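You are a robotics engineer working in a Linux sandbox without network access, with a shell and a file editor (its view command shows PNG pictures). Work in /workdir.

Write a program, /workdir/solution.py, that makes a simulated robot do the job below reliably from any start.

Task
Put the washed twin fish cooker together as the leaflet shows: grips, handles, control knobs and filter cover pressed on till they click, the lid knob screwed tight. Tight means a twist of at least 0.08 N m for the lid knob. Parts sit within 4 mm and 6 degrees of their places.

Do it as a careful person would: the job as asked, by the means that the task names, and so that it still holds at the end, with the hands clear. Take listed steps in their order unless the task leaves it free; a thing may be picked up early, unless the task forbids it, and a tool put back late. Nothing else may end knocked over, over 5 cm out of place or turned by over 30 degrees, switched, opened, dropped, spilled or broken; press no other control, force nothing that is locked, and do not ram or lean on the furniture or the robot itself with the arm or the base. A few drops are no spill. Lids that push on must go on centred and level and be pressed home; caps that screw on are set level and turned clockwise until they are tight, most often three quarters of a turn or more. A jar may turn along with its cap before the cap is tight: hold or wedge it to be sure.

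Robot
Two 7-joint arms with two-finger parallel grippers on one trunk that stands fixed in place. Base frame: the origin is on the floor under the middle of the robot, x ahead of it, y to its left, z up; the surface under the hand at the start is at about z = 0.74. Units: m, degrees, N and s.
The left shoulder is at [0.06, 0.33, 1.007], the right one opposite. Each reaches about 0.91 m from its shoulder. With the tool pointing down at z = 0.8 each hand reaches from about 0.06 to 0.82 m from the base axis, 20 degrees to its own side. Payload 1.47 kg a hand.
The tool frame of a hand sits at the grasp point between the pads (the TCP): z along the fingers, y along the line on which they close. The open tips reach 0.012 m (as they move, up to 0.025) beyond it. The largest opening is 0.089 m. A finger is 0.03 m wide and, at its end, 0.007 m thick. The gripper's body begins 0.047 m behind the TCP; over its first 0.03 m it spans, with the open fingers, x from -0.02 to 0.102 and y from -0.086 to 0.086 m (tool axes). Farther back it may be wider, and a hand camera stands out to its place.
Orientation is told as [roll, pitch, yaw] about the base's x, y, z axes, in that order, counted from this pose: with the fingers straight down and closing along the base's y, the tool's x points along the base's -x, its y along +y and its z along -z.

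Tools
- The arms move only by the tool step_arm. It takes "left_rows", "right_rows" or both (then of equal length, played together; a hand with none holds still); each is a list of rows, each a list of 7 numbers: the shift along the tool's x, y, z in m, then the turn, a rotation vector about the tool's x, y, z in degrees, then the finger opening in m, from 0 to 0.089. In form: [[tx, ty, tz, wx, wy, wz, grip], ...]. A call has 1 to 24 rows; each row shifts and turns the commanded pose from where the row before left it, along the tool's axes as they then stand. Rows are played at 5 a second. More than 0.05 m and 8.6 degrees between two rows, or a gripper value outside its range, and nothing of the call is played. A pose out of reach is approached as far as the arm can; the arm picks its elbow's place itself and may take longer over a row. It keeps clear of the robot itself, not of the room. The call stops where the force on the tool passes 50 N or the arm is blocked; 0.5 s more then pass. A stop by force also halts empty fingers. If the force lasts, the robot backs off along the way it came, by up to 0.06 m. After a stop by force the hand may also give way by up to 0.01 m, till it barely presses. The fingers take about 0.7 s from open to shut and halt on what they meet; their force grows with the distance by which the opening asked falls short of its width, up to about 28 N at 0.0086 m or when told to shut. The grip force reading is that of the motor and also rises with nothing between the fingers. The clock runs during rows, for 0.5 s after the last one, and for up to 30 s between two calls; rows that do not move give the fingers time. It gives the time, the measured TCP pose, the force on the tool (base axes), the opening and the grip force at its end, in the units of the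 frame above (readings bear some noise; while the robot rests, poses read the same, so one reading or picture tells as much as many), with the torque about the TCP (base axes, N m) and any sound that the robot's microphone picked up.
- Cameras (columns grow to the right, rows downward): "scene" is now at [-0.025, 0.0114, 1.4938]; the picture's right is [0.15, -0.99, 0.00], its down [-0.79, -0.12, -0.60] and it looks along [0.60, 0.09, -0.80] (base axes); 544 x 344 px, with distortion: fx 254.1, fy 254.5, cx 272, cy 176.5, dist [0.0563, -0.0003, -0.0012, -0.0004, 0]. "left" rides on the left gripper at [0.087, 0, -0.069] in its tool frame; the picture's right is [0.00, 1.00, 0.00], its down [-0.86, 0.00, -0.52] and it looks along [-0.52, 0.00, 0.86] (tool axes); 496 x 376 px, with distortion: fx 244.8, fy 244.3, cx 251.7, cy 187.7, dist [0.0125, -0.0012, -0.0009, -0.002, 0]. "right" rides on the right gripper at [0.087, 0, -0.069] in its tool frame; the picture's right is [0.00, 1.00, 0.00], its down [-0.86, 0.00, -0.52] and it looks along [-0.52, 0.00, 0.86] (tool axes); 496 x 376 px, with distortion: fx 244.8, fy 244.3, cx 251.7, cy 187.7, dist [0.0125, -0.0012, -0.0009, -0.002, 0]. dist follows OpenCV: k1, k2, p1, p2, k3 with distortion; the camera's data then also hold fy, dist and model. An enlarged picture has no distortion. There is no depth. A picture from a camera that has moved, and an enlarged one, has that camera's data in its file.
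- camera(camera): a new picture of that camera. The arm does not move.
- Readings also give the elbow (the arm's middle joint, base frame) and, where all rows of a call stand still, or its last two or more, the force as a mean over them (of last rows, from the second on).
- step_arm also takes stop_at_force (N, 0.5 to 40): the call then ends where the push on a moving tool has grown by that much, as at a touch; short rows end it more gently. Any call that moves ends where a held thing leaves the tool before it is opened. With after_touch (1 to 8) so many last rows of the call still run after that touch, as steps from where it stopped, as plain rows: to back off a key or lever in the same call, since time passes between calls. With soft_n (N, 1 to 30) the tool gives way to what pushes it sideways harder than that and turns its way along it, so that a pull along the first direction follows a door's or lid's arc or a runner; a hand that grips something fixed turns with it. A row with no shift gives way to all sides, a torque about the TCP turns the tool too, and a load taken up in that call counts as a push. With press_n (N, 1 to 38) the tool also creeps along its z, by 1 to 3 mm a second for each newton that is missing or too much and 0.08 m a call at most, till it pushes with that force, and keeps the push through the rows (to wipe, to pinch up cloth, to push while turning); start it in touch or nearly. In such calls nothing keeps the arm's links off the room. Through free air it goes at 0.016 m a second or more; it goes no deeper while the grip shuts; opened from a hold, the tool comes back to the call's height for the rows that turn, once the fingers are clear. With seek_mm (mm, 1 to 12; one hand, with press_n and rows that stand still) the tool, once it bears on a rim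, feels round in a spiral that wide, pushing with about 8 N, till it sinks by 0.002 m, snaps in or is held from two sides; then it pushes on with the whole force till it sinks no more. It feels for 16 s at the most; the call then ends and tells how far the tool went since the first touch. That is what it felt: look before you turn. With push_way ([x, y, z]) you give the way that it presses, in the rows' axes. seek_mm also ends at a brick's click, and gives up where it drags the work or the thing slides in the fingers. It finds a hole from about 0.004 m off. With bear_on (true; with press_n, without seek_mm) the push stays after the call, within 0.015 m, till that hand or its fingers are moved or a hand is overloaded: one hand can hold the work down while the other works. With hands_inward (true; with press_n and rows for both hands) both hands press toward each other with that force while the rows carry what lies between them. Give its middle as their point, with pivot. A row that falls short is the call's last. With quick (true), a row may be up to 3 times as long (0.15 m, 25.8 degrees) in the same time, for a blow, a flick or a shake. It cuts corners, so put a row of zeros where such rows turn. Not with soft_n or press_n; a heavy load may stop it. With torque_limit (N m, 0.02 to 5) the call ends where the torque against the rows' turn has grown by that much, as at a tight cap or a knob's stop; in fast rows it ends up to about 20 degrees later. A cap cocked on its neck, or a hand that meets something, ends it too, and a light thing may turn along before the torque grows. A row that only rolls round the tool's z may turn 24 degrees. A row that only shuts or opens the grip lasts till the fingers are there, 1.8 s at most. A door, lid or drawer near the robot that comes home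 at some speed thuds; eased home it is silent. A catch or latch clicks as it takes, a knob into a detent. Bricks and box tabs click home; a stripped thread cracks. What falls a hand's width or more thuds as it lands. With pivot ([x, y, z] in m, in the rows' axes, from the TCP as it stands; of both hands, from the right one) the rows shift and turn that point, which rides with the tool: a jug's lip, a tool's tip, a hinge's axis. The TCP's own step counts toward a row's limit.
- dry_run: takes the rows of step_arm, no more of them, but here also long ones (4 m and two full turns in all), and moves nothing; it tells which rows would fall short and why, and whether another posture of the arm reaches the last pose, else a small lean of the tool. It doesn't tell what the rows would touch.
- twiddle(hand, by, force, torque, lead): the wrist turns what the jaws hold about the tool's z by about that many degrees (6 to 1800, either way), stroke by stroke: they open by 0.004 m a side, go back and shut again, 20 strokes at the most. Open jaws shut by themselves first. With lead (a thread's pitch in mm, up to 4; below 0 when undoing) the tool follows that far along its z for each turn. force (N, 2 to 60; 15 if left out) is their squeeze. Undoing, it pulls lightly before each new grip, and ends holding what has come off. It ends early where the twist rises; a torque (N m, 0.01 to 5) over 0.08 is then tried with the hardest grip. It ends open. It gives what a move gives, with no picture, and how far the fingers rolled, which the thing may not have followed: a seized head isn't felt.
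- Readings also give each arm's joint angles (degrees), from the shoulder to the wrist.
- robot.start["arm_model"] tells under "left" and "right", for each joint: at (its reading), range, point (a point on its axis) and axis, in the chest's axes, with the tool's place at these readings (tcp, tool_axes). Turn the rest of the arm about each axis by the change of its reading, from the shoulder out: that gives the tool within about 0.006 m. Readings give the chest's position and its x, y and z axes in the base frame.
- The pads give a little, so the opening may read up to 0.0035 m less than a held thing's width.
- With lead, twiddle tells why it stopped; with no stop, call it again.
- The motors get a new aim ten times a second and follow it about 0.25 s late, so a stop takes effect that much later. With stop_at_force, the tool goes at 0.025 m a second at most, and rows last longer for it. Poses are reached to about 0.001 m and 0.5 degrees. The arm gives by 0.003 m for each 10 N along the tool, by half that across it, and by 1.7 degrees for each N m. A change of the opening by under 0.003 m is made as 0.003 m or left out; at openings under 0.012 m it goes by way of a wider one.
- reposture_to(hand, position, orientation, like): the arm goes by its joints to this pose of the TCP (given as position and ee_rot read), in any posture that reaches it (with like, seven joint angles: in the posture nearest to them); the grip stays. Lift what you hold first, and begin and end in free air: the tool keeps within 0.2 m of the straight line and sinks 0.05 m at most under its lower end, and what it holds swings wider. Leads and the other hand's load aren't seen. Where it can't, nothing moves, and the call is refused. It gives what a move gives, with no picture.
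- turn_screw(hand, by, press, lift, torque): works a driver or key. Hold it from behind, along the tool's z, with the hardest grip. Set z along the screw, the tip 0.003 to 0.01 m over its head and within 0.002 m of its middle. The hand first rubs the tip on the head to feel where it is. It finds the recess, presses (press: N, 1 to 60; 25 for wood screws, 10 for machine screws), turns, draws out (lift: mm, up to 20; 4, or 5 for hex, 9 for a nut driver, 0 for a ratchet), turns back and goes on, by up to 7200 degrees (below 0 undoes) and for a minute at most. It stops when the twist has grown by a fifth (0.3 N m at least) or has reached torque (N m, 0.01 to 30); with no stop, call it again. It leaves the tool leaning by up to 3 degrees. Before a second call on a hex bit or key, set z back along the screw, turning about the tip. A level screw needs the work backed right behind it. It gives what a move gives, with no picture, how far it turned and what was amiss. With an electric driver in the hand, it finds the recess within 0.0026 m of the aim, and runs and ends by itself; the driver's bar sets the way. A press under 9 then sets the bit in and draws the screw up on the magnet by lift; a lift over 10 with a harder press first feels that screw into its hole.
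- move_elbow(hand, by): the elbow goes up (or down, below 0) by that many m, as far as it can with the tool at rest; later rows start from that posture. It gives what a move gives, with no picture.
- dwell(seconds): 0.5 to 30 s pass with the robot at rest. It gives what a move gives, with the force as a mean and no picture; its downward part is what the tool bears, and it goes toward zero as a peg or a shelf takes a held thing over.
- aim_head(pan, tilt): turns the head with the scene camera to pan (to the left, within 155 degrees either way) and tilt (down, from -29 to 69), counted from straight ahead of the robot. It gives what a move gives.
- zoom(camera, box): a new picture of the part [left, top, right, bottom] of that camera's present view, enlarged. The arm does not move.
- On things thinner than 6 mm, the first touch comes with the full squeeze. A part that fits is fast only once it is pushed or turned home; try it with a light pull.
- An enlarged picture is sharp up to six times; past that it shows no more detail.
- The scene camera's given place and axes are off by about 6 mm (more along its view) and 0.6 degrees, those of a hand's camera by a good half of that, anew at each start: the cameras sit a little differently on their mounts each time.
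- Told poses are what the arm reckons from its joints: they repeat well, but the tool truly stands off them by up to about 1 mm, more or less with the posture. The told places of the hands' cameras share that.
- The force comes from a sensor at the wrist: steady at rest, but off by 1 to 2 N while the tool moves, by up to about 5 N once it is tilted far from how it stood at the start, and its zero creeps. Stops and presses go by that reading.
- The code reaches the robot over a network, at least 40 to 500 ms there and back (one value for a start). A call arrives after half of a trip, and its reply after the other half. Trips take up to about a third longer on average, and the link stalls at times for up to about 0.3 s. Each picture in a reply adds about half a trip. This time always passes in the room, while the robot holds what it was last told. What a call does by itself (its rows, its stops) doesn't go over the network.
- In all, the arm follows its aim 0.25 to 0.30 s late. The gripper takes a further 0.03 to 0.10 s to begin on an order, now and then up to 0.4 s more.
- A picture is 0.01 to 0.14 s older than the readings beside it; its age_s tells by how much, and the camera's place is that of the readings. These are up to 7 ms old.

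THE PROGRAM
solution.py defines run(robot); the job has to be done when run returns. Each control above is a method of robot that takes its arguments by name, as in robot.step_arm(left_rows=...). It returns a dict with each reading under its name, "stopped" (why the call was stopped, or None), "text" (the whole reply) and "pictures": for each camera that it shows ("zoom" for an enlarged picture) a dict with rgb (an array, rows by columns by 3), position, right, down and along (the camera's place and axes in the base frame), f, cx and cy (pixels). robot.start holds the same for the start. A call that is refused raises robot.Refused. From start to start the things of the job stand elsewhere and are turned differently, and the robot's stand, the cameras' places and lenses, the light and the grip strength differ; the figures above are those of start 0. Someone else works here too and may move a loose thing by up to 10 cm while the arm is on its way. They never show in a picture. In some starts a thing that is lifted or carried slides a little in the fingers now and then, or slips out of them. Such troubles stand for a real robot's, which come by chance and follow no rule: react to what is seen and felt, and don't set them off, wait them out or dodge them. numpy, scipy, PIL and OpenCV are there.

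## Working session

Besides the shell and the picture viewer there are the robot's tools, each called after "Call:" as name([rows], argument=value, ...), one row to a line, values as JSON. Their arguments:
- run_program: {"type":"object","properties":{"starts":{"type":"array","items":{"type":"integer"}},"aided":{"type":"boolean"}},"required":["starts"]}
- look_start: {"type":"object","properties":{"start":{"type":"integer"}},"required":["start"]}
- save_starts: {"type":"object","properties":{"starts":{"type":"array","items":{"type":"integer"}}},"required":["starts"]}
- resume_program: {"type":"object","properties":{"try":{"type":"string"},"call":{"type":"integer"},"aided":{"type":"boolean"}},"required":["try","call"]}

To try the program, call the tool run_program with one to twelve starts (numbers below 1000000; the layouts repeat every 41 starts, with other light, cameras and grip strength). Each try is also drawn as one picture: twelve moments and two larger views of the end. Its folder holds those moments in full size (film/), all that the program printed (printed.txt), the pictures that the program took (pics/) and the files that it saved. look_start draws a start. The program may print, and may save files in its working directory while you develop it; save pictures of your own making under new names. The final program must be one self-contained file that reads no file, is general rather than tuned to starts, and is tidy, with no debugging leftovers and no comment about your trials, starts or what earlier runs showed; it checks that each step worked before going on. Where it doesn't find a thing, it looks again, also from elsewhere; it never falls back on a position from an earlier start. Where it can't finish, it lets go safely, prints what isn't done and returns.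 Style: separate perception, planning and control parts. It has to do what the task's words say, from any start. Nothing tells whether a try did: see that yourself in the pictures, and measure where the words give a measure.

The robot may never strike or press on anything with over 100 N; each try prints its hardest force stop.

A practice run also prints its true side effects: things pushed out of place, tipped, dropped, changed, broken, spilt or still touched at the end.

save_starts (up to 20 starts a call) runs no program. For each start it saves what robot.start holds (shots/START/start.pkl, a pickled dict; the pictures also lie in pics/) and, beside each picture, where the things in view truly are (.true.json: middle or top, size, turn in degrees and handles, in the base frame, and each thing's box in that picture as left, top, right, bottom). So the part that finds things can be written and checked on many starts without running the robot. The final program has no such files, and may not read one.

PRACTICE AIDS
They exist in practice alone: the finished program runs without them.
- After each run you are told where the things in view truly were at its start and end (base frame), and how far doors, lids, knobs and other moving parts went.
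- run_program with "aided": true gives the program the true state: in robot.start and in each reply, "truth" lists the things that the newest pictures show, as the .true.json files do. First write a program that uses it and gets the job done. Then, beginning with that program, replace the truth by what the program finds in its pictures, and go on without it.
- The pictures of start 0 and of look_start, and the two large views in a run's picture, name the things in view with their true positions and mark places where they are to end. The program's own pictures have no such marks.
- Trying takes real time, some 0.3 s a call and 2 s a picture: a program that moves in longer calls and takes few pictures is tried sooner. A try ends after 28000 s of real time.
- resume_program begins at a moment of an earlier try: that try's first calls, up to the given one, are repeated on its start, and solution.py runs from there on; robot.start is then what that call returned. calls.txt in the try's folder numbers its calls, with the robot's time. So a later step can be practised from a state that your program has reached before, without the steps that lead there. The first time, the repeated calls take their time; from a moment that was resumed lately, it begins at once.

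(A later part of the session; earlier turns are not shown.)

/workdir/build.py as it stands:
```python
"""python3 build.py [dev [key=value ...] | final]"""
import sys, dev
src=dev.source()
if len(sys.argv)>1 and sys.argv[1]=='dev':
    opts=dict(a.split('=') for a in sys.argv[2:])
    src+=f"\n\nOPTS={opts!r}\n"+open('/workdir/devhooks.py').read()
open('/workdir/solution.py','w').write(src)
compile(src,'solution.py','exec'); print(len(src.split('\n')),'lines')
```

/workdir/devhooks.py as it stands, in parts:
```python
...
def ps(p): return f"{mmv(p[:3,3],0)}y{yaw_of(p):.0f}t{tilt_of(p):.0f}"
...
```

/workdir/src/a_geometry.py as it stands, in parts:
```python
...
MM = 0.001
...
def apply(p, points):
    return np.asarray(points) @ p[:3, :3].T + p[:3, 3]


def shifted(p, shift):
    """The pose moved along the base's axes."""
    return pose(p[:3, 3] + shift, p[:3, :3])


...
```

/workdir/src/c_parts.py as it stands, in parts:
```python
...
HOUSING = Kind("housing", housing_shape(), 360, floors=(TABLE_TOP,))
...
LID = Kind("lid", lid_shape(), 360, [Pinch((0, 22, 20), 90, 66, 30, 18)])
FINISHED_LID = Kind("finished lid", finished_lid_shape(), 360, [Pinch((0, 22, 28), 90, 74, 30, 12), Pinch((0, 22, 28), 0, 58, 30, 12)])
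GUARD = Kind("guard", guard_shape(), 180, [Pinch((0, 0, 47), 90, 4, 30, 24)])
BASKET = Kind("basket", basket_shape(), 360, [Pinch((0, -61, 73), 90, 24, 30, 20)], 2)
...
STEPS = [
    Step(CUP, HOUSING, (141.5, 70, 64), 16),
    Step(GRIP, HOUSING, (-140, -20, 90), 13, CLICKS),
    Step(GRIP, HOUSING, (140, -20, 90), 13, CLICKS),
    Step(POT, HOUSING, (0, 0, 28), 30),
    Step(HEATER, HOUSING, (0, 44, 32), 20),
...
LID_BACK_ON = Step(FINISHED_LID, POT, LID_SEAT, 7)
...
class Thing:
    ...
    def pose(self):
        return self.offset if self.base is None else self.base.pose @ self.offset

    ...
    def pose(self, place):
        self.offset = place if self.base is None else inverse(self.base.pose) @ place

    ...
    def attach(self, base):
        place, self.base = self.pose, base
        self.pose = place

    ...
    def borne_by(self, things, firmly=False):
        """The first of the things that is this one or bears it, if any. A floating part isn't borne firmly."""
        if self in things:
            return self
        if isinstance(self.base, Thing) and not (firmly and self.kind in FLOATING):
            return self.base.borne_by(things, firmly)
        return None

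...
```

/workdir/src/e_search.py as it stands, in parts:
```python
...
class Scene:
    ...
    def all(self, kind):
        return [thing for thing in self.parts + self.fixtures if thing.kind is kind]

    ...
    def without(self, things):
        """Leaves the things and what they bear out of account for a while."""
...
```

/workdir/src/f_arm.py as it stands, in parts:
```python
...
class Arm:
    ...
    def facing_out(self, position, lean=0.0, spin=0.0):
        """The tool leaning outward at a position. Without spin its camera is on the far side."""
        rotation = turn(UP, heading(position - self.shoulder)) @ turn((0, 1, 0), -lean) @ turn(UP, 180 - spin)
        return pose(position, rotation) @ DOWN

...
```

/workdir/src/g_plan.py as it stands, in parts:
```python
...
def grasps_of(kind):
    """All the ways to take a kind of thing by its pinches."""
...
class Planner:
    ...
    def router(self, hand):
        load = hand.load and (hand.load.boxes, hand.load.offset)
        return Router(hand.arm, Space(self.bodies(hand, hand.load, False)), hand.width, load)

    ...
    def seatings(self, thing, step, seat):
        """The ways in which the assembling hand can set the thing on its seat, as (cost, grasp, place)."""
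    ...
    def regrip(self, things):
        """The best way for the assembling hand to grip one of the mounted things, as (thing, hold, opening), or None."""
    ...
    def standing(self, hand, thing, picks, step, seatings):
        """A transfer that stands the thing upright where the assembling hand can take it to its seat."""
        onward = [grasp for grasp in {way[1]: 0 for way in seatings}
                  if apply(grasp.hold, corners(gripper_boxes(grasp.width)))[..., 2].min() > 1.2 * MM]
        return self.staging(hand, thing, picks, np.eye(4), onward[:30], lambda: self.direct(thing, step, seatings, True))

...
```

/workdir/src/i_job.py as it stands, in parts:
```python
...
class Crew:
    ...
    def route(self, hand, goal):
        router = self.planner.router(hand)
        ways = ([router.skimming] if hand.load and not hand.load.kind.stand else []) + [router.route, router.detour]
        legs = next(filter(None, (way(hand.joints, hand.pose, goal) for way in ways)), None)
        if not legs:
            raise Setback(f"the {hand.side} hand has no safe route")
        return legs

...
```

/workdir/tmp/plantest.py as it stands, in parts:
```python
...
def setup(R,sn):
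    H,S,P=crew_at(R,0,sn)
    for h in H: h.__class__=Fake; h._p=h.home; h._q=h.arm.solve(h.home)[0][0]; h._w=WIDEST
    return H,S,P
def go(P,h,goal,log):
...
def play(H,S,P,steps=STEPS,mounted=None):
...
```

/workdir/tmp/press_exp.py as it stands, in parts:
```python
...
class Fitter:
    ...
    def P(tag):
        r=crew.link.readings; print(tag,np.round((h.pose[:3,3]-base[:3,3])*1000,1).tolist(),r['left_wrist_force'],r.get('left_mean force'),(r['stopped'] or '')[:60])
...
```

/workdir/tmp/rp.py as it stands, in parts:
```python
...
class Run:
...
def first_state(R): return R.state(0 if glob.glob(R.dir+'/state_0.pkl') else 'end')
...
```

```bash
cd /workdir && sed -n 50,80p tmp/plantest.py; cat > tmp/ll.py <<'E'
import sys; A=sys.argv[1:]; sys.argv=sys.argv[:1]
sys.path.insert(0,'/workdir/tmp')
from plantest import *
for r in A:
    R=Run(r); H,S,P=setup(R,first_state(R)); hs=S.all(HOUSING)[0]; mounted=[]
    for step in STEPS:
        base=[t for t in [hs]+mounted if t.kind is step.base][step.which]; th=[t for t in S.all(step.part) if t not in mounted][0]
        th.attach(base); th.offset=th.seat=pose(np.array(step.seat)*MM); mounted.append(th)
    lid=S.all(LID)[0]; seat=lid.due; S.parts=[p for p in S.parts if p.base is not lid]; mounted=[p for p in mounted if not p.borne_by([lid])]
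    lid.kind=FINISHED_LID; lid.attach(None); t=time.time()
    picks=P.picks(H[0],lid,grasps_of(lid.kind)); p=P.standing(H[0],lid,picks,LID_BACK_ON,P.seatings(lid,LID_BACK_ON,seat))
    if not p: print(r,'NO PLAN',len(picks)); continue
    o=f'{ps(p.grasp.hold)} w{p.grasp.width/MM:.0f}/{p.opening/MM:.0f} -> {ps(p.place)} from {ps(seat)} {time.time()-t:.0f}s'
    lid.pose=p.place; g=S.all(GUARD)[0]; g.offset=pose((0,-.016,.046))
    with S.without(S.all(BASKET)): w=P.regrip([g])
    log=[]; H[0]._w=.04
    if w: go(P,H[0],g.pose@w[1]@pose((0,0,-P.HOVER)),log)
    eyes=[]
    for y in(-.06,.06):
        pt=apply(hs.pose,(0,y,.36)); tl=H[0].arm.facing_out(pt,28); tl=shifted(tl,pt-apply(tl,H[0].camera.pose[:3,3])); ro=P.router(H[0]); eyes.append(bool(ro.route(H[0].joints,H[0].pose,tl)))
    print(r,o,w and ps(w[1]),log,eyes,play(H,S,P,[LID_BACK_ON],mounted),flush=True)
E
export OMP_NUM_THREADS=1 OPENBLAS_NUM_THREADS=1; (python tmp/ll.py 039_start{168..179} > /tmp/a.out 2>&1 &  python tmp/ll.py 037_start{123..126} 038_start{139..142} > /tmp/b.out 2>&1; wait); cat /tmp/a.out /tmp/b.out
```

```text
def surveyed(r):
    R=Run(r); H,S,P=setup(R,first_state(R))
    return R,H,S,P
if __name__=='__main__':
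    for r in sys.argv[1:]:
        R,H,S,P=surveyed(r); print(r[-2:],' '.join(play(H,S,P)),flush=True)
        if len(sys.argv)==2:
            ims=[]
            for name,legs,r,t in SK:
                g=np.indices((200,170)).transpose(1,2,0)[::-1,::-1]*(0.004,0.007)+(0.15,-0.45)
                im=cv2.cvtColor((np.clip((r.space.tops(g,0,1.02)-0.70)/0.22,0,1)*255).astype('u1'),cv2.COLOR_GRAY2BGR)
                for l in legs or []:
                    for p,b in zip((l.tools@np.r_[r.pivot,1])[:,:3],l.tools):
                        z=apply(b@r.load[1],corners(r.load[0]))[...,2].min()-0.74
                        cv2.circle(im,(int(169-(p[1]+0.45)/0.007),int(199-(p[0]-0.15)/0.004)),1,(0,int(255*(1-min(z/0.15,1))),int(255*min(z/0.15,1))),-1)
                cv2.putText(im,f'{name} {t:.1f}',(2,12),0,0.4,(255,255,0)); ims.append(im)
            tile(ims,8)
039_start168 (0 22 40)y-90t180 w74/89 -> (375 -150 748)y0t0 from (500 220 861)y-15t0 3s (0 0 60)y-90t180 [] [True, True] ['l+NOSKIM']
039_start169 (0 22 40)y90t180 w74/89 -> (450 -100 748)y-90t0 from (556 261 861)y-94t0 2s (0 0 60)y90t180 [] [True, True] ['l']
039_start170 (0 22 40)y90t180 w74/89 -> (450 -100 748)y180t0 from (617 255 861)y174t0 2s (0 0 60)y-90t180 [] [True, True] ['l']
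039_start171 (0 22 40)y90t180 w74/89 -> (475 -75 748)y-90t0 from (511 263 860)y-90t0 2s (0 0 60)y90t180 [] [True, True] ['l']
039_start172 (0 22 40)y90t180 w74/89 -> (400 -125 748)y-90t0 from (537 198 861)y-93t0 2s (0 0 60)y90t180 [] [True, True] ['l']
039_start173 (0 22 40)y90t180 w74/89 -> (450 -100 748)y-90t0 from (530 247 861)y-88t0 2s (0 0 60)y90t180 [] [True, True] ['l']
039_start174 (0 22 40)y90t180 w74/89 -> (375 -150 748)y180t0 from (541 169 860)y175t0 2s (0 0 60)y-90t180 [] [True, True] ['l']
039_start175 (0 22 40)y90t180 w74/89 -> (475 -75 748)y180t0 from (538 287 861)y-162t0 2s (0 0 60)y-90t180 [] [True, True] ['l']
039_start176 (0 22 40)y90t180 w74/89 -> (425 500 748)y-90t0 from (579 156 860)y-85t0 2s (0 0 60)y90t180 [] [True, True] ['l']
039_start177 (0 22 40)y90t180 w74/89 -> (375 550 748)y-90t0 from (517 210 860)y-92t0 2s (0 0 60)y90t180 [] [True, True] ['l']
039_start178 (0 22 40)y90t180 w74/89 -> (425 600 748)y-90t0 from (567 264 860)y-88t0 2s (0 0 60)y90t180 [] [True, True] ['l']
039_start179 (0 22 40)y90t180 w74/89 -> (475 -75 748)y-90t0 from (546 281 860)y-91t0 2s (0 0 60)y90t180 [] [True, True] ['l']
037_start123 (0 22 40)y90t180 w74/89 -> (475 -75 748)y-90t0 from (603 261 860)y-82t0 3s (0 0 60)y90t180 [] [True, True] ['l']
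037_start124 (0 22 40)y-90t180 w74/89 -> (375 525 748)y180t0 from (575 237 860)y161t0 2s (0 0 60)y-90t180 [] [True, True] ['l']
037_start125 (0 22 40)y90t180 w74/89 -> (475 -75 748)y180t0 from (632 270 861)y168t0 2s (0 0 60)y-90t180 [] [True, True] ['l']
037_start126 (0 22 40)y-90t180 w74/89 -> (450 -100 748)y90t0 from (588 232 861)y91t0 2s (0 0 60)y-90t180 [] [True, True] ['l']
038_start139 (0 22 40)y90t180 w74/89 -> (425 -75 748)y-90t0 from (617 250 861)y-87t0 2s (0 0 60)y90t180 [] [True, True] ['l']
038_start140 (0 22 40)y90t180 w74/89 -> (425 525 748)y-90t0 from (583 177 860)y-92t0 2s (0 0 60)y90t180 [] [True, True] ['l']
038_start141 (0 22 40)y90t180 w74/89 -> (450 -75 748)y180t0 from (562 281 861)y-170t0 2s (0 0 60)y-90t180 [] [True, True] ['l']
038_start142 (0 22 40)y90t180 w74/89 -> (425 -75 748)y-90t0 from (503 264 860)y-96t0 2s (0 0 60)y90t180 [] [True, True] ['l']
```

```bash
cd /workdir && for r in 171 175; do echo == $r; grep -nE "STEP 7|SETBACK|HUNT|STRESS|plan |measure guard|confirm guard" runs/039_start$r/trace.txt | awk '/STEP 7/{f=1} f' | cut -c1-170 | head -24; done; echo == 172; grep -nE "STEP 3|SETBACK|HUNT|STRESS|plan " runs/039_start172/trace.txt | awk '/STEP 3/{f=1} f' | cut -c1-170 | head -24
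```

```text
== 171
214: 331   670 STEP 7 guard real 1127s
215: 331   670  plan right stage hold (0 0 60)y-90t180 tilt 0 open 26/4 to (475 -275 748)y180t0 5.4s
216: 339   688   measure guard 0.69 (504 -295 748)y102t0 (-0.7 0.1 0.3)[-0.1 0.1 -0.1] ERR(0 -0 -0)y0t0/0
221: 351   719  plan left FINAL hold (-0 -2 57)y90t170 tilt 10 open 26/4 to (502 258 786)y-91t0 3.2s
222: 360   734   measure guard 0.80 (476 -274 748)y180t0 (1.2 -0.0 0.0)[-0.1 -0.1 -0.0] ERR(0 1 -0)y-0t0/0
226: 367   750 STRESS guard (523 -62 854)y-111t0
227: 369   754 SETBACK stress: the held thing left the tool
230: 387   774   HUNT 0.16 guard 0.38 (547 -15 753)y-97t0 ERR(-8 -16 -17)y1t0/12 100s
231: 415   836   HUNT 0.6 guard 0.35 (547 -17 754)y-98t3 ERR(-6 -18 -16)y0t3/12 262s
232: 429   882   HUNT 0.03 guard 0.45 (552 16 749)y-98t0 ERR(-3 15 -21)y0t0/12 88s
318: 429   882  plan NUDGE left (655 -109 780)y135t140 (634 -82 780)y135t140 552.0s
320: 446   940   HUNT 0.16 guard 0.46 (551 17 745)y-98t2 ERR(-4 17 -26)y-0t2/12 91s
321: 460   980   HUNT 0.03 guard 0.39 (553 18 737)y-98t0 ERR(-2 17 -34)y0t0/12 90s
322: 460   980  plan left FINAL hold (0 0 60)y90t180 tilt 0 open 26/4 to (502 258 786)y-91t0 2.1s
323: 467  1012   measure guard 0.18 (560 16 748)y-100t0 (6.5 -2.5 11.3)[0.0 -0.0 -2.2] ERR(-3 -0 -22)y-6t0/15
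325: 467  1012   measure guard 0.30 (567 31 748)y-92t0 (-0.3 -0.6 5.1)[-1.7 -2.3 0.3] ERR(4 15 -22)y2t0/15
411: 467  1012  plan NUDGE left (646 -103 780)y126t140 (630 -73 780)y126t140 364.4s
413: 484  1075   HUNT 0.16 guard 0.46 (564 24 749)y-95t0 ERR(-5 14 -19)y1t0/12 36s
414: 498  1110   HUNT 0.03 guard 0.40 (565 23 751)y-96t3 ERR(-3 14 -17)y0t3/12 37s
500: 498  1110  plan NUDGE left (634 -114 788)y122t140 (620 -83 788)y122t140 285.2s
502: 514  1166   HUNT 0.16 guard 0.52 (562 5 749)y-96t2 ERR(-7 -4 -19)y0t2/12 34s
503: 528  1208   HUNT 0.03 guard 0.47 (563 5 749)y-96t2 ERR(-7 -4 -19)y0t2/12 27s
589: 528  1208  plan NUDGE left (668 -114 780)y137t140 (647 -88 780)y137t140 257.2s
591: 544  1265   HUNT 0.16 guard 0.52 (562 10 740)y-95t0 ERR(-7 -0 -28)y1t0/12 57s
== 175
196: 283   613 STEP 7 guard real 1025s
197: 283   613  plan left FINAL hold (0 3 53)y-90t150 tilt 30 open 26/4 to (537 292 786)y18t0 2.7s
198: 290   629   measure guard 0.84 (509 -347 748)y16t0 (0.9 -0.1 0.7)[0.1 0.2 0.1] ERR(2 1 0)y0t0/0
200: 290   629   measure guard 0.84 (509 -347 748)y16t0 (-0.1 0.1 0.0)[-0.4 -0.1 0.0] ERR(2 1 0)y0t0/0
203: 295   646 STRESS guard (553 -56 832)y17t0
204: 297   651 SETBACK stress: the held thing left the tool
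207: 315   675   HUNT 0.16 guard 0.00 (552 177 883)y18t0 ERR(-86 179 145)y27t0/154 97s
208: 343   746   HUNT 0.6 guard 0.00 (551 176 882)y17t1 ERR(-87 179 144)y26t1/154 211s
209: 353   791   HUNT 0.03 guard 0.34 (622 -4 746)y1t2 ERR(-15 -1 8)y10t2/154 91s
287: 353   791  plan NUDGE left (621 46 776)y-89t160 (621 12 776)y-89t160 602.2s
289: 370   850   HUNT 0.16 guard 0.27 (625 -5 748)y-1t0 ERR(-13 -4 10)y6t0/154 101s
290: 397   918   HUNT 0.6 guard 0.36 (653 -3 790)y-7t26 ERR(28 -3 49)y0t26/154 192s
291: 411   966   HUNT 0.03 guard 0.52 (651 -2 792)y-7t26 ERR(26 -2 51)y0t26/154 86s
292: 411   966  plan right stage hold (-0 -4 52)y-90t140 tilt 47 open 26/4 to (500 -275 748)y180t0 9.2s
293: 420  1007   confirm guard 0.61 (649 -4 791)y-7t26 (-2.0 -1.7 -0.8)[-0.2 0.0 -0.0] ERR(24 -4 50)y0t26/154
294: 425  1019 SETBACK the fingers missed the guard
297: 444  1048   HUNT 0.16 guard 0.40 (650 -2 793)y-7t28 ERR(27 -2 51)y0t28/154 92s
298: 473  1119   HUNT 0.6 guard 0.37 (651 -2 792)y-6t26 ERR(26 -3 50)y1t26/154 145s
299: 487  1169   HUNT 0.03 guard 0.51 (651 -2 792)y-7t26 ERR(26 -3 51)y0t26/154 25s
300: 487  1169  plan right stage hold (-0 -4 52)y90t140 tilt 47 open 26/4 to (500 -275 748)y180t0 2.5s
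301: 495  1203   confirm guard 0.74 (650 -2 792)y-7t26 (-1.2 0.4 -0.1)[-0.2 0.2 0.1] ERR(25 -2 51)y0t26/154
302: 500  1214 SETBACK the fingers missed the guard
305: 521  1247   HUNT 0.16 guard 0.44 (651 -2 792)y-7t27 ERR(26 -2 51)y0t27/154 45s
306: 549  1312   HUNT 0.6 guard 0.38 (651 -2 791)y-7t26 ERR(26 -3 50)y0t26/154 139s
== 172
121: 146   277 STEP 3 pot real 642s
122: 146   277  plan left FINAL hold (-0 -95 98)y-0t155 tilt 25 open 36/14 to (536 198 768)y-94t0 0.5s
127: 154   291 STRESS pot (526 762 773)y42t3
128: 156   296 SETBACK stress: the held thing left the tool
130: 175   316   HUNT 0.16 pot 0.68 (543 794 748)y8t0 ERR(0 1 -0)y0t0/0 87s
131: 189   354   HUNT 0.03 pot 0.64 (543 794 748)y8t0 ERR(-0 1 -0)y0t0/0 35s
132: 189   354  plan left FINAL hold (-0 -95 98)y-0t155 tilt 25 open 36/14 to (536 198 768)y-94t0 1.3s
137: 201   393 STRESS pot (791 456 776)y-52t1
138: 203   397 SETBACK stress: the held thing left the tool
140: 218   409   HUNT 0.16 pot 0.00 (694 284 738)y-77t3 ERR(-137 -71 -47)y-9t3/81 79s
141: 248   466   HUNT 0.6 pot 0.00 (695 285 737)y-76t2 ERR(-136 -70 -48)y-8t2/81 245s
142: 262   509   HUNT 0.03 pot 0.00 (694 286 736)y-77t3 ERR(-135 -70 -49)y-9t3/81 46s
143: 262   509 SETBACK the pot can't be found
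169: 262   509  plan NUDGE left (657 465 767)y13t180 (665 431 767)y13t180 137.2s
170: 281   566   HUNT 0.16 pot 0.00 (703 257 734)y-77t4 ERR(-130 -91 -51)y-10t4/81 130s
171: 311   624   HUNT 0.6 pot 0.00 (704 257 733)y-77t4 ERR(-129 -90 -52)y-10t4/81 386s
172: 325   667   HUNT 0.03 pot 0.00 (703 257 731)y-78t5 ERR(-129 -91 -55)y-11t5/81 62s
173: 325   667 SETBACK the pot can't be found
175: 340   694   HUNT 0.16 pot 0.00 (706 255 728)y-79t7 ERR(-127 -90 -58)y-12t7/81 124s
176: 368   752   HUNT 0.6 pot 0.00 (708 252 725)y-79t7 ERR(-125 -93 -60)y-12t7/81 291s
177: 382   798   HUNT 0.03 pot 0.00 (707 254 725)y-79t7 ERR(-125 -91 -61)y-12t7/81 50s
178: 382   798 SETBACK the pot can't be found
230: 382   798  plan NUDGE left (897 353 780)y108t140 (866 338 780)y108t140 241.4s
232: 385   834 SETBACK the left hand was stopped in row 6 (left hand): the force on the tool passed its limit at 64 N (the readings are from after the stop); the commande
```

```bash
cd /workdir && python build.py dev guard=1 secs=4000 && cp -r src old/src_044
```

```text
3280 lines
```

Call:
run_program(starts=[205,206,207,208,209,210,211,212,213,214,215,216], aided=true)

```text
start 205: the program ran to its end; ended at 2175 s after 1052 calls; force stops 0; side effects: none; picture: runs/044_start205/film.png
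truly, at the start (base frame, m): fish cooker housing middle [0.631, 0.259, 0.802], turned -82.0 degrees; enamel oil pot middle [0.592, 0.857, 0.798], turned -174.0 degrees; heater unit middle [0.525, 0.561, 0.817], turned -92.0 degrees; element guard middle [0.53, -0.365, 0.778], turned 173.0 degrees; small fry basket middle [0.358, 0.141, 0.787], turned 98.0 degrees; small fry basket middle [0.339, -0.268, 0.795], turned 0.0 degrees; drip cup middle [0.344, 0.645, 0.768], turned -45.0 degrees; fish cooker lid middle [0.536, -0.055, 0.763], turned 0.0 degrees; grease filter middle [0.74, -0.13, 0.752], turned 0.0 degrees; charcoal filter middle [0.74, -0.2, 0.752], turned 0.0 degrees; red heat knob middle [0.285, 0.912, 0.755], turned -131.0 degrees; white timer knob middle [0.327, 0.796, 0.756], turned 178.0 degrees; basket handle middle [0.713, -0.013, 0.757], turned 0.0 degrees; side grip middle [0.332, 0.593, 0.76], turned -92.0 degrees; basket handle middle [0.767, -0.013, 0.757], turned 0.0 degrees; side grip middle [0.342, 0.493, 0.76], turned -36.0 degrees
truly, at the end (base frame, m): fish cooker housing middle [0.63, 0.26, 0.802], turned -82.0 degrees; enamel oil pot middle [0.603, 0.261, 0.818], turned 97.0 degrees; heater unit middle [0.647, 0.267, 0.841], turned -82.0 degrees; element guard middle [0.599, 0.261, 0.816], turned -82.0 degrees; small fry basket middle [0.567, 0.311, 0.836], turned -82.0 degrees; small fry basket middle [0.582, 0.205, 0.836], turned -81.0 degrees; drip cup middle [0.692, 0.131, 0.824], turned 98.0 degrees; fish cooker lid middle [0.603, 0.262, 0.876], turned -83.0 degrees; red heat knob middle [0.728, 0.317, 0.909], turned -82.0 degrees; white timer knob middle [0.739, 0.242, 0.909], turned -83.0 degrees; basket handle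 middle [0.454, 0.295, 0.881], turned -82.0 degrees; side grip middle [0.602, 0.12, 0.842], turned 98.0 degrees; basket handle middle [0.469, 0.188, 0.881], turned -82.0 degrees; side grip middle [0.564, 0.397, 0.842], turned -82.0 degrees; filter cover middle [0.624, 0.264, 0.889], turned 97.0 degrees; lid knob middle [0.561, 0.257, 0.886], turned 72.0 degrees
real 3322s ['10:the left hand was stopped in row 19 (left hand): t', '13:the left hand was stopped in row 14 (left hand): t', '13:the grease filter has slipped']

start 206: the program ran to its end; ended at 2077 s after 1070 calls; force stops 0; side effects: none; picture: runs/044_start206/film.png
truly, at the start (base frame, m): fish cooker housing middle [0.561, 0.213, 0.802], turned 161.0 degrees; enamel oil pot middle [0.47, 0.771, 0.798], turned 102.0 degrees; heater unit middle [0.488, 0.5, 0.817], turned -90.0 degrees; element guard middle [0.462, -0.407, 0.778], turned 116.0 degrees; small fry basket middle [0.275, -0.1, 0.795], turned 0.0 degrees; small fry basket middle [0.276, -0.32, 0.795], turned 0.0 degrees; drip cup middle [0.291, 0.675, 0.768], turned -76.0 degrees; fish cooker lid middle [0.472, -0.106, 0.763], turned 0.0 degrees; grease filter middle [0.691, -0.176, 0.752], turned -3.0 degrees; charcoal filter middle [0.705, -0.256, 0.752], turned 133.0 degrees; red heat knob middle [0.29, 0.861, 0.753], turned 23.0 degrees; basket handle middle [0.67, -0.058, 0.757], turned -3.0 degrees; side grip middle [0.292, 0.543, 0.76], turned -4.0 degrees; basket handle middle [0.721, -0.072, 0.757], turned 176.0 degrees; side grip middle [0.254, 0.429, 0.76], turned -67.0 degrees; filter cover middle [0.695, -0.347, 0.754], turned 9.0 degrees
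truly, at the end (base frame, m): fish cooker housing middle [0.558, 0.215, 0.802], turned 161.0 degrees; enamel oil pot middle [0.572, 0.238, 0.818], turned -20.0 degrees; heater unit middle [0.556, 0.195, 0.841], turned 160.0 degrees; small fry basket middle [0.631, 0.246, 0.836], turned 160.0 degrees; small fry basket middle [0.53, 0.283, 0.836], turned 159.0 degrees; drip cup middle [0.417, 0.217, 0.824], turned 161.0 degrees; fish cooker lid middle [0.572, 0.236, 0.876], turned 160.0 degrees; red heat knob middle [0.563, 0.101, 0.909], turned 169.0 degrees; white timer knob middle [0.492, 0.126, 0.909], turned 157.0 degrees; basket handle middle [0.669, 0.353, 0.881], turned 160.0 degrees; side grip middle [0.447, 0.303, 0.842], turned -19.0 degrees; basket handle middle [0.57, 0.389, 0.881], turned 160.0 degrees; side grip middle [0.711, 0.211, 0.842], turned 161.0 degrees; filter cover middle [0.564, 0.216, 0.889], turned 160.0 degrees; lid knob middle [0.586, 0.276, 0.886], turned -80.0 degrees; long white board middle [0.425, 0.625, 0.775], turned -90.0 degrees
real 3298s ['5:the left hand was stopped in row 5 (left hand): th', '11:the right hand was stopped in row 9 (right hand): ']

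start 207: the program ran to its end; ended at 1369 s after 714 calls; force stops 0; side effects: none; picture: runs/044_start207/film.png
truly, at the start (base frame, m): fish cooker housing middle [0.62, 0.245, 0.802], turned 168.0 degrees; enamel oil pot middle [0.593, 0.855, 0.798], turned -71.0 degrees; heater unit middle [0.557, 0.576, 0.817], turned -87.0 degrees; element guard middle [0.484, -0.308, 0.778], turned 98.0 degrees; small fry basket middle [0.335, -0.073, 0.795], turned -2.0 degrees; small fry basket middle [0.329, -0.266, 0.795], turned -2.0 degrees; drip cup middle [0.366, 0.684, 0.768], turned -89.0 degrees; fish cooker lid middle [0.532, -0.058, 0.763], turned -2.0 degrees; grease filter middle [0.723, -0.134, 0.752], turned -87.0 degrees; charcoal filter middle [0.751, -0.202, 0.752], turned 2.0 degrees; red heat knob middle [0.419, 0.851, 0.756], turned 22.0 degrees; white timer knob middle [0.355, 0.88, 0.756], turned 80.0 degrees; basket handle middle [0.717, -0.016, 0.757], turned 2.0 degrees; side grip middle [0.331, 0.575, 0.76], turned -37.0 degrees; basket handle middle [0.771, -0.014, 0.757], turned 2.0 degrees; side grip middle [0.299, 0.389, 0.752], turned -173.0 degrees
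truly, at the end (base frame, m): fish cooker housing middle [0.62, 0.245, 0.802], turned 168.0 degrees; enamel oil pot middle [0.632, 0.27, 0.818], turned 167.0 degrees; heater unit middle [0.621, 0.227, 0.841], turned 167.0 degrees; small fry basket middle [0.688, 0.285, 0.836], turned 167.0 degrees; small fry basket middle [0.585, 0.309, 0.836], turned 167.0 degrees; drip cup middle [0.479, 0.232, 0.824], turned 168.0 degrees; fish cooker lid middle [0.631, 0.269, 0.876], turned 167.0 degrees; red heat knob middle [0.639, 0.134, 0.909], turned 166.0 degrees; white timer knob middle [0.565, 0.151, 0.909], turned 165.0 degrees; basket handle middle [0.713, 0.396, 0.881], turned 168.0 degrees; side grip middle [0.499, 0.32, 0.842], turned 168.0 degrees; basket handle middle [0.61, 0.42, 0.881], turned 167.0 degrees; filter cover middle [0.626, 0.248, 0.889], turned 167.0 degrees; lid knob middle [0.64, 0.31, 0.886], turned -168.0 degrees; long white board middle [0.488, 0.698, 0.775], turned -87.0 degrees
real 2300s []

start 208: the program ran to its end; ended at 1135 s after 601 calls; force stops 2, the hardest at 50 N; side effects: none; picture: runs/044_start208/film.png
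truly, at the start (base frame, m): fish cooker housing middle [0.56, 0.237, 0.802], turned 91.0 degrees; enamel oil pot middle [0.521, 0.821, 0.798], turned -14.0 degrees; heater unit middle [0.489, 0.55, 0.817], turned -90.0 degrees; element guard middle [0.482, -0.359, 0.778], turned -52.0 degrees; small fry basket middle [0.281, -0.055, 0.795], turned 1.0 degrees; small fry basket middle [0.285, -0.275, 0.795], turned 1.0 degrees; drip cup middle [0.242, 0.68, 0.768], turned -122.0 degrees; fish cooker lid middle [0.478, -0.059, 0.763], turned 1.0 degrees; grease filter middle [0.68, -0.133, 0.752], turned 1.0 degrees; charcoal filter middle [0.727, -0.206, 0.752], turned 87.0 degrees; red heat knob middle [0.228, 0.856, 0.753], turned 21.0 degrees; white timer knob middle [0.28, 0.764, 0.756], turned -51.0 degrees; basket handle middle [0.652, -0.016, 0.757], turned 1.0 degrees; side grip middle [0.347, 0.42, 0.757], turned 176.0 degrees; basket handle middle [0.706, -0.016, 0.757], turned 1.0 degrees; side grip middle [0.261, 0.397, 0.752], turned -65.0 degrees
truly, at the end (base frame, m): fish cooker housing middle [0.337, 0.111, 0.802], turned 153.0 degrees; enamel oil pot middle [0.341, 0.121, 0.911], turned -16.0 degrees; element guard middle [0.47, -0.379, 0.778], turned -47.0 degrees; small fry basket middle [0.274, -0.136, 0.795], turned 0.0 degrees; small fry basket middle [0.274, -0.355, 0.795], turned 0.0 degrees; drip cup middle [0.196, 0.132, 0.824], turned -26.0 degrees; fish cooker lid middle [0.467, -0.14, 0.763], turned 1.0 degrees; grease filter middle [0.679, -0.152, 0.752], turned 2.0 degrees; charcoal filter middle [0.727, -0.224, 0.752], turned 88.0 degrees; white timer knob middle [0.28, 0.764, 0.756], turned -51.0 degrees; basket handle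 middle [0.649, -0.039, 0.757], turned 2.0 degrees; side grip middle [0.238, 0.213, 0.842], turned 153.0 degrees; basket handle middle [0.703, -0.032, 0.757], turned 1.0 degrees; filter cover middle [0.684, -0.3, 0.754], turned 1.0 degrees; lid knob middle [0.698, -0.447, 0.754], turned 109.0 degrees
                                                      ^^^^^^^^^^^^^^^^^^^^^^^^^
KeyError: 'dev cap'

real 2530s ['3:the left hand was stopped in row 20 (left hand): t', "3:the pot can't be found", '3:no hand can take the pot where it lies', "3:the housing can't be found", '3:the left hand was stopped (left hand): the force o', '3:no hand can take the pot where it lies', '3:the left hand was stopped (left hand): the force o', "3:the pot can't be found"]

start 209: the program ran to its end; ended at 2219 s after 1146 calls; force stops 0; side effects: none; picture: runs/044_start209/film.png
truly, at the start (base frame, m): fish cooker housing middle [0.513, 0.244, 0.802], turned -15.0 degrees; enamel oil pot middle [0.522, 0.864, 0.798], turned -18.0 degrees; heater unit middle [0.509, 0.588, 0.817], turned -82.0 degrees; element guard middle [0.491, -0.369, 0.778], turned -16.0 degrees; small fry basket middle [0.289, -0.048, 0.795], turned 0.0 degrees; small fry basket middle [0.289, -0.268, 0.795], turned 0.0 degrees; drip cup middle [0.282, 0.633, 0.768], turned -80.0 degrees; fish cooker lid middle [0.486, -0.055, 0.763], turned 0.0 degrees; grease filter middle [0.69, -0.13, 0.752], turned 0.0 degrees; charcoal filter middle [0.69, -0.2, 0.752], turned 0.0 degrees; red heat knob middle [0.238, 0.902, 0.756], turned -42.0 degrees; white timer knob middle [0.312, 0.835, 0.756], turned -142.0 degrees; basket handle middle [0.663, -0.013, 0.757], turned 0.0 degrees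; side grip middle [0.314, 0.588, 0.76], turned -82.0 degrees; basket handle middle [0.717, -0.013, 0.757], turned 0.0 degrees; side grip middle [0.311, 0.504, 0.76], turned -48.0 degrees
truly, at the end (base frame, m): fish cooker housing middle [0.527, 0.304, 0.802], turned 0.0 degrees; enamel oil pot middle [0.522, 0.277, 0.818], turned 0.0 degrees; heater unit middle [0.521, 0.324, 0.841], turned 0.0 degrees; element guard middle [0.52, 0.266, 0.816], turned -180.0 degrees; small fry basket middle [0.468, 0.25, 0.836], turned 0.0 degrees; small fry basket middle [0.574, 0.249, 0.836], turned 1.0 degrees; drip cup middle [0.662, 0.346, 0.824], turned 180.0 degrees; fish cooker lid middle [0.522, 0.277, 0.876], turned -2.0 degrees; grease filter middle [0.522, 0.299, 0.876], turned -2.0 degrees; charcoal filter middle [0.522, 0.3, 0.885], turned -1.0 degrees; red heat knob middle [0.483, 0.411, 0.909], turned 0.0 degrees; white timer knob middle [0.559, 0.41, 0.909], turned -1.0 degrees; basket handle middle [0.468, 0.136, 0.881], turned 0.0 degrees; side grip middle [0.661, 0.257, 0.842], turned -180.0 degrees; basket handle middle [0.575, 0.135, 0.881], turned 0.0 degrees; side grip middle [0.381, 0.258, 0.842], turned 180.0 degrees
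                                                      ^^^^^^^^^^^^^^^^^^^^^^^^^
KeyError: 'dev cap'

real 4000s ['10:the left hand was stopped in row 2 (left hand): th', '12:the lid met something on its way in', '12:the lid met something on its way in', '12:the left hand was stopped in row 7 (left hand): th', '12:the lid met something on its way in', '15:nothing bears the lid knob', '15:the lid knob has slipped']

start 210: the program ran to its end; ended at 1855 s after 892 calls; force stops 0; side effects: none; picture: runs/044_start210/film.png
truly, at the start (base frame, m): fish cooker housing middle [0.582, 0.253, 0.802], turned -94.0 degrees; enamel oil pot middle [0.473, 0.827, 0.798], turned 6.0 degrees; heater unit middle [0.506, 0.589, 0.817], turned -84.0 degrees; element guard middle [0.508, -0.363, 0.778], turned -166.0 degrees; small fry basket middle [0.281, -0.059, 0.795], turned 1.0 degrees; small fry basket middle [0.285, -0.279, 0.795], turned 1.0 degrees; drip cup middle [0.341, 0.668, 0.768], turned -4.0 degrees; fish cooker lid middle [0.478, -0.061, 0.763], turned 1.0 degrees; grease filter middle [0.69, -0.13, 0.752], turned 0.0 degrees; charcoal filter middle [0.69, -0.2, 0.752], turned 0.0 degrees; red heat knob middle [0.261, 0.907, 0.756], turned 36.0 degrees; white timer knob middle [0.284, 0.813, 0.756], turned -84.0 degrees; basket handle middle [0.663, -0.013, 0.757], turned 0.0 degrees; side grip middle [0.283, 0.396, 0.752], turned -7.0 degrees; basket handle middle [0.717, -0.013, 0.757], turned 0.0 degrees; side grip middle [0.281, 0.534, 0.76], turned -174.0 degrees
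truly, at the end (base frame, m): fish cooker housing middle [0.582, 0.253, 0.802], turned -94.0 degrees; enamel oil pot middle [0.555, 0.26, 0.818], turned -95.0 degrees; heater unit middle [0.601, 0.258, 0.841], turned -94.0 degrees; element guard middle [0.552, 0.26, 0.816], turned -94.0 degrees; small fry basket middle [0.531, 0.316, 0.836], turned -93.0 degrees; small fry basket middle [0.523, 0.21, 0.836], turned -94.0 degrees; drip cup middle [0.616, 0.115, 0.824], turned 86.0 degrees; fish cooker lid middle [0.556, 0.26, 0.876], turned -95.0 degrees; red heat knob middle [0.691, 0.289, 0.909], turned -95.0 degrees; white timer knob middle [0.685, 0.213, 0.909], turned -96.0 degrees; basket handle middle [0.417, 0.322, 0.881], turned -94.0 degrees; side grip middle [0.545, 0.402, 0.842], turned 86.0 degrees; basket handle middle [0.41, 0.217, 0.881], turned -94.0 degrees; side grip middle [0.526, 0.122, 0.842], turned 86.0 degrees; filter cover middle [0.578, 0.258, 0.889], turned 85.0 degrees; lid knob middle [0.514, 0.264, 0.886], turned 67.0 degrees
real 3145s ['8:the basket met something on its way in']

start 211: the program ran to its end; ended at 1674 s after 885 calls; force stops 0; side effects: none; picture: runs/044_start211/film.png
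truly, at the start (base frame, m): fish cooker housing middle [0.608, 0.229, 0.802], turned 174.0 degrees; enamel oil pot middle [0.625, 0.766, 0.798], turned -104.0 degrees; heater unit middle [0.538, 0.5, 0.817], turned -90.0 degrees; element guard middle [0.516, -0.395, 0.778], turned 117.0 degrees; small fry basket middle [0.335, -0.089, 0.795], turned 0.0 degrees; small fry basket middle [0.336, -0.309, 0.795], turned 0.0 degrees; drip cup middle [0.337, 0.683, 0.768], turned 72.0 degrees; fish cooker lid middle [0.532, -0.095, 0.763], turned 0.0 degrees; grease filter middle [0.723, -0.175, 0.752], turned 179.0 degrees; charcoal filter middle [0.697, -0.3, 0.752], turned -22.0 degrees; red heat knob middle [0.401, 0.74, 0.756], turned 18.0 degrees; white timer knob middle [0.449, 0.798, 0.756], turned -19.0 degrees; basket handle middle [0.713, -0.063, 0.757], turned 0.0 degrees; side grip middle [0.323, 0.323, 0.752], turned -41.0 degrees; basket handle middle [0.767, -0.063, 0.757], turned 0.0 degrees; side grip middle [0.324, 0.467, 0.76], turned 13.0 degrees
truly, at the end (base frame, m): fish cooker housing middle [0.609, 0.229, 0.802], turned 173.0 degrees; enamel oil pot middle [0.617, 0.255, 0.818], turned 172.0 degrees; heater unit middle [0.612, 0.21, 0.841], turned 173.0 degrees; element guard middle [0.619, 0.261, 0.816], turned -7.0 degrees; small fry basket middle [0.673, 0.278, 0.836], turned 173.0 degrees; small fry basket middle [0.567, 0.29, 0.836], turned 172.0 degrees; drip cup middle [0.469, 0.202, 0.824], turned -7.0 degrees; fish cooker lid middle [0.617, 0.256, 0.876], turned 173.0 degrees; red heat knob middle [0.64, 0.119, 0.909], turned 173.0 degrees; white timer knob middle [0.564, 0.128, 0.909], turned 175.0 degrees; basket handle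 middle [0.687, 0.391, 0.881], turned 173.0 degrees; side grip middle [0.48, 0.291, 0.842], turned -7.0 degrees; basket handle middle [0.582, 0.403, 0.881], turned 173.0 degrees; side grip middle [0.758, 0.259, 0.842], turned -7.0 degrees; filter cover middle [0.614, 0.234, 0.889], turned 173.0 degrees; lid knob middle [0.622, 0.298, 0.886], turned 67.0 degrees
real 2895s ["15:the lid knob doesn't go in", '16:the right hand was stopped in row 20 (right hand):']

start 212: the program ran to its end; ended at 1765 s after 893 calls; force stops 0; side effects: none; picture: runs/044_start212/film.png
truly, at the start (base frame, m): fish cooker housing middle [0.538, 0.257, 0.802], turned -90.0 degrees; enamel oil pot middle [0.544, 0.831, 0.798], turned -1.0 degrees; heater unit middle [0.492, 0.563, 0.817], turned -91.0 degrees; element guard middle [0.504, -0.295, 0.778], turned -78.0 degrees; small fry basket middle [0.289, -0.048, 0.795], turned 0.0 degrees; small fry basket middle [0.276, -0.266, 0.795], turned -14.0 degrees; drip cup middle [0.238, 0.74, 0.766], turned 109.0 degrees; fish cooker lid middle [0.486, -0.055, 0.763], turned 0.0 degrees; grease filter middle [0.729, -0.13, 0.752], turned 97.0 degrees; charcoal filter middle [0.69, -0.2, 0.752], turned 0.0 degrees; red heat knob middle [0.307, 0.821, 0.756], turned 95.0 degrees; white timer knob middle [0.239, 0.904, 0.753], turned 56.0 degrees; basket handle middle [0.663, -0.013, 0.757], turned 0.0 degrees; side grip middle [0.272, 0.458, 0.759], turned 121.0 degrees; basket handle middle [0.71, 0.106, 0.754], turned -173.0 degrees; side grip middle [0.355, 0.394, 0.752], turned -20.0 degrees
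truly, at the end (base frame, m): fish cooker housing middle [0.535, 0.253, 0.802], turned -89.0 degrees; enamel oil pot middle [0.508, 0.257, 0.818], turned 91.0 degrees; heater unit middle [0.552, 0.259, 0.841], turned -89.0 degrees; element guard middle [0.503, 0.257, 0.816], turned 91.0 degrees; small fry basket middle [0.477, 0.31, 0.836], turned -89.0 degrees; small fry basket middle [0.48, 0.204, 0.836], turned -89.0 degrees; drip cup middle [0.579, 0.117, 0.824], turned -89.0 degrees; fish cooker lid middle [0.507, 0.257, 0.876], turned -89.0 degrees; red heat knob middle [0.639, 0.298, 0.909], turned -91.0 degrees; white timer knob middle [0.64, 0.222, 0.909], turned -87.0 degrees; basket handle middle [0.366, 0.202, 0.881], turned -89.0 degrees; side grip middle [0.49, 0.117, 0.842], turned -89.0 degrees; basket handle middle [0.364, 0.307, 0.881], turned -89.0 degrees; side grip middle [0.485, 0.397, 0.842], turned 91.0 degrees; filter cover middle [0.529, 0.258, 0.889], turned -88.0 degrees; lid knob middle [0.465, 0.256, 0.886], turned -10.0 degrees
real 2870s []

start 213: the program ran to its end; ended at 1748 s after 816 calls; force stops 0; side effects: none; picture: runs/044_start213/film.png
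truly, at the start (base frame, m): fish cooker housing middle [0.563, 0.191, 0.802], turned -93.0 degrees; enamel oil pot middle [0.52, 0.765, 0.798], turned -138.0 degrees; heater unit middle [0.484, 0.501, 0.817], turned -91.0 degrees; element guard middle [0.501, -0.412, 0.778], turned 59.0 degrees; small fry basket middle [0.289, -0.073, 0.795], turned -2.0 degrees; small fry basket middle [0.289, -0.318, 0.795], turned 0.0 degrees; drip cup middle [0.29, 0.615, 0.768], turned -63.0 degrees; fish cooker lid middle [0.486, -0.105, 0.763], turned 0.0 degrees; grease filter middle [0.69, -0.18, 0.752], turned 0.0 degrees; charcoal filter middle [0.69, -0.25, 0.752], turned 0.0 degrees; red heat knob middle [0.252, 0.826, 0.756], turned -80.0 degrees; white timer knob middle [0.279, 0.719, 0.756], turned 178.0 degrees; basket handle middle [0.663, -0.063, 0.757], turned 0.0 degrees; side grip middle [0.321, 0.336, 0.752], turned 45.0 degrees; basket handle middle [0.717, -0.063, 0.757], turned 0.0 degrees; side grip middle [0.307, 0.518, 0.76], turned 118.0 degrees
truly, at the end (base frame, m): fish cooker housing middle [0.563, 0.19, 0.802], turned -93.0 degrees; enamel oil pot middle [0.537, 0.197, 0.818], turned -94.0 degrees; heater unit middle [0.581, 0.193, 0.841], turned -93.0 degrees; element guard middle [0.531, 0.197, 0.816], turned 86.0 degrees; small fry basket middle [0.51, 0.252, 0.836], turned -93.0 degrees; small fry basket middle [0.503, 0.145, 0.836], turned -93.0 degrees; drip cup middle [0.597, 0.051, 0.824], turned 87.0 degrees; fish cooker lid middle [0.537, 0.197, 0.876], turned -94.0 degrees; red heat knob middle [0.67, 0.227, 0.909], turned -94.0 degrees; white timer knob middle [0.666, 0.151, 0.909], turned -94.0 degrees; basket handle middle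 [0.396, 0.258, 0.881], turned -94.0 degrees; side grip middle [0.524, 0.338, 0.842], turned 87.0 degrees; basket handle middle [0.39, 0.151, 0.881], turned -93.0 degrees; side grip middle [0.508, 0.059, 0.842], turned -93.0 degrees; filter cover middle [0.559, 0.196, 0.889], turned 86.0 degrees; lid knob middle [0.495, 0.2, 0.886], turned 34.0 degrees
real 2699s []

start 214: the program ran to its end; ended at 2386 s after 1384 calls; force stops 0; side effects: none; picture: runs/044_start214/film.png
truly, at the start (base frame, m): fish cooker housing middle [0.557, 0.243, 0.802], turned -88.0 degrees; enamel oil pot middle [0.469, 0.823, 0.798], turned -99.0 degrees; heater unit middle [0.491, 0.553, 0.817], turned -95.0 degrees; element guard middle [0.471, -0.332, 0.778], turned -96.0 degrees; small fry basket middle [0.289, -0.048, 0.795], turned 0.0 degrees; small fry basket middle [0.307, -0.25, 0.795], turned 170.0 degrees; drip cup middle [0.353, 0.657, 0.768], turned 174.0 degrees; fish cooker lid middle [0.513, -0.046, 0.76], turned 0.0 degrees; grease filter middle [0.69, -0.13, 0.752], turned 0.0 degrees; charcoal filter middle [0.657, -0.256, 0.752], turned -100.0 degrees; red heat knob middle [0.259, 0.838, 0.755], turned 146.0 degrees; white timer knob middle [0.313, 0.91, 0.756], turned 58.0 degrees; basket handle middle [0.663, -0.013, 0.757], turned 0.0 degrees; side grip middle [0.323, 0.495, 0.76], turned 160.0 degrees; basket handle middle [0.719, -0.019, 0.757], turned 173.0 degrees; side grip middle [0.275, 0.377, 0.752], turned -141.0 degrees
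truly, at the end (base frame, m): fish cooker housing middle [0.556, 0.243, 0.802], turned -88.0 degrees; enamel oil pot middle [0.53, 0.247, 0.818], turned -88.0 degrees; heater unit middle [0.575, 0.248, 0.841], turned -87.0 degrees; element guard middle [0.53, 0.25, 0.816], turned -88.0 degrees; small fry basket middle [0.499, 0.298, 0.836], turned -88.0 degrees; small fry basket middle [0.505, 0.192, 0.836], turned -87.0 degrees; drip cup middle [0.604, 0.108, 0.824], turned -88.0 degrees; fish cooker lid middle [0.513, -0.046, 0.76], turned 0.0 degrees; grease filter middle [0.69, -0.13, 0.752], turned 0.0 degrees; charcoal filter middle [0.657, -0.256, 0.752], turned -100.0 degrees; red heat knob middle [0.66, 0.29, 0.909], turned -87.0 degrees; basket handle middle [0.386, 0.294, 0.881], turned -88.0 degrees; side grip middle [0.515, 0.106, 0.842], turned -88.0 degrees; basket handle middle [0.391, 0.187, 0.881], turned -88.0 degrees; side grip middle [0.504, 0.386, 0.842], turned -88.0 degrees; filter cover middle [0.759, -0.382, 0.751], turned 111.0 degrees
                                                      ^^^^^^^^^^^^^^^^^^^^^^^^^
KeyError: 'dev cap'

real 4001s ['6:the left hand was stopped in row 17 (left hand): t', '6:the right hand was stopped in row 9 (right hand): ', '7:the right hand was stopped in row 9 (right hand): ', "7:the guard doesn't go in"]

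start 215: the program ran to its end; ended at 1725 s after 813 calls; force stops 0; side effects: none; picture: runs/044_start215/film.png
truly, at the start (base frame, m): fish cooker housing middle [0.533, 0.143, 0.802], turned 175.0 degrees; enamel oil pot middle [0.48, 0.69, 0.798], turned 0.0 degrees; heater unit middle [0.488, 0.45, 0.817], turned -90.0 degrees; element guard middle [0.487, -0.444, 0.778], turned -170.0 degrees; small fry basket middle [0.276, -0.089, 0.795], turned -1.0 degrees; small fry basket middle [0.285, -0.355, 0.795], turned 0.0 degrees; drip cup middle [0.219, 0.573, 0.764], turned 8.0 degrees; fish cooker lid middle [0.482, -0.142, 0.763], turned 0.0 degrees; grease filter middle [0.72, -0.256, 0.752], turned -118.0 degrees; charcoal filter middle [0.721, -0.371, 0.752], turned 165.0 degrees; red heat knob middle [0.324, 0.744, 0.756], turned -25.0 degrees; basket handle middle [0.665, -0.105, 0.757], turned -1.0 degrees; side grip middle [0.26, 0.434, 0.76], turned 93.0 degrees; basket handle middle [0.719, -0.106, 0.757], turned -1.0 degrees; side grip middle [0.281, 0.328, 0.757], turned -20.0 degrees; filter cover middle [0.727, -0.492, 0.752], turned -18.0 degrees
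truly, at the end (base frame, m): fish cooker housing middle [0.532, 0.143, 0.802], turned 174.0 degrees; enamel oil pot middle [0.538, 0.169, 0.818], turned -6.0 degrees; heater unit middle [0.536, 0.123, 0.841], turned 174.0 degrees; element guard middle [0.541, 0.174, 0.816], turned -6.0 degrees; small fry basket middle [0.595, 0.193, 0.836], turned 173.0 degrees; small fry basket middle [0.49, 0.203, 0.836], turned 174.0 degrees; drip cup middle [0.392, 0.114, 0.824], turned 174.0 degrees; fish cooker lid middle [0.54, 0.17, 0.876], turned 174.0 degrees; red heat knob middle [0.565, 0.033, 0.909], turned -180.0 degrees; white timer knob middle [0.489, 0.041, 0.909], turned 175.0 degrees; basket handle middle [0.608, 0.306, 0.881], turned 174.0 degrees; side grip middle [0.681, 0.175, 0.842], turned 174.0 degrees; basket handle middle [0.501, 0.317, 0.881], turned 174.0 degrees; side grip middle [0.402, 0.203, 0.842], turned 174.0 degrees; filter cover middle [0.538, 0.148, 0.889], turned -5.0 degrees; lid knob middle [0.544, 0.211, 0.886], turned 89.0 degrees
real 2839s []

start 216: the program ran to its end; ended at 1812 s after 996 calls; force stops 0; side effects: none; picture: runs/044_start216/film.png
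truly, at the start (base frame, m): fish cooker housing middle [0.541, 0.259, 0.802], turned -162.0 degrees; enamel oil pot middle [0.44, 0.869, 0.798], turned 90.0 degrees; heater unit middle [0.496, 0.564, 0.817], turned -89.0 degrees; element guard middle [0.507, -0.348, 0.778], turned 16.0 degrees; small fry basket middle [0.289, -0.048, 0.795], turned 0.0 degrees; small fry basket middle [0.289, -0.268, 0.795], turned 0.0 degrees; drip cup middle [0.261, 0.727, 0.768], turned 43.0 degrees; fish cooker lid middle [0.486, -0.055, 0.763], turned 0.0 degrees; grease filter middle [0.676, -0.197, 0.752], turned 3.0 degrees; charcoal filter middle [0.664, -0.365, 0.752], turned 91.0 degrees; red heat knob middle [0.269, 0.908, 0.756], turned 153.0 degrees; white timer knob middle [0.258, 0.817, 0.756], turned 86.0 degrees; basket handle middle [0.663, -0.013, 0.757], turned 0.0 degrees; side grip middle [0.267, 0.374, 0.752], turned -62.0 degrees; basket handle middle [0.706, 0.007, 0.757], turned 0.0 degrees; side grip middle [0.276, 0.546, 0.76], turned 76.0 degrees
truly, at the end (base frame, m): fish cooker housing middle [0.541, 0.259, 0.802], turned -162.0 degrees; enamel oil pot middle [0.537, 0.285, 0.818], turned 18.0 degrees; heater unit middle [0.553, 0.244, 0.841], turned -163.0 degrees; element guard middle [0.537, 0.292, 0.816], turned 18.0 degrees; small fry basket middle [0.58, 0.33, 0.836], turned -162.0 degrees; small fry basket middle [0.48, 0.298, 0.836], turned -162.0 degrees; drip cup middle [0.425, 0.176, 0.824], turned 18.0 degrees; fish cooker lid middle [0.537, 0.286, 0.876], turned -162.0 degrees; red heat knob middle [0.615, 0.172, 0.909], turned -163.0 degrees; white timer knob middle [0.543, 0.15, 0.909], turned -160.0 degrees; basket handle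 middle [0.545, 0.439, 0.881], turned -162.0 degrees; side grip middle [0.665, 0.349, 0.842], turned 18.0 degrees; basket handle middle [0.444, 0.406, 0.881], turned -162.0 degrees; side grip middle [0.399, 0.262, 0.842], turned 17.0 degrees; filter cover middle [0.544, 0.265, 0.889], turned -162.0 degrees; lid knob middle [0.525, 0.326, 0.886], turned 149.0 degrees
real 2945s ["16:the filter cover doesn't go in"]
```

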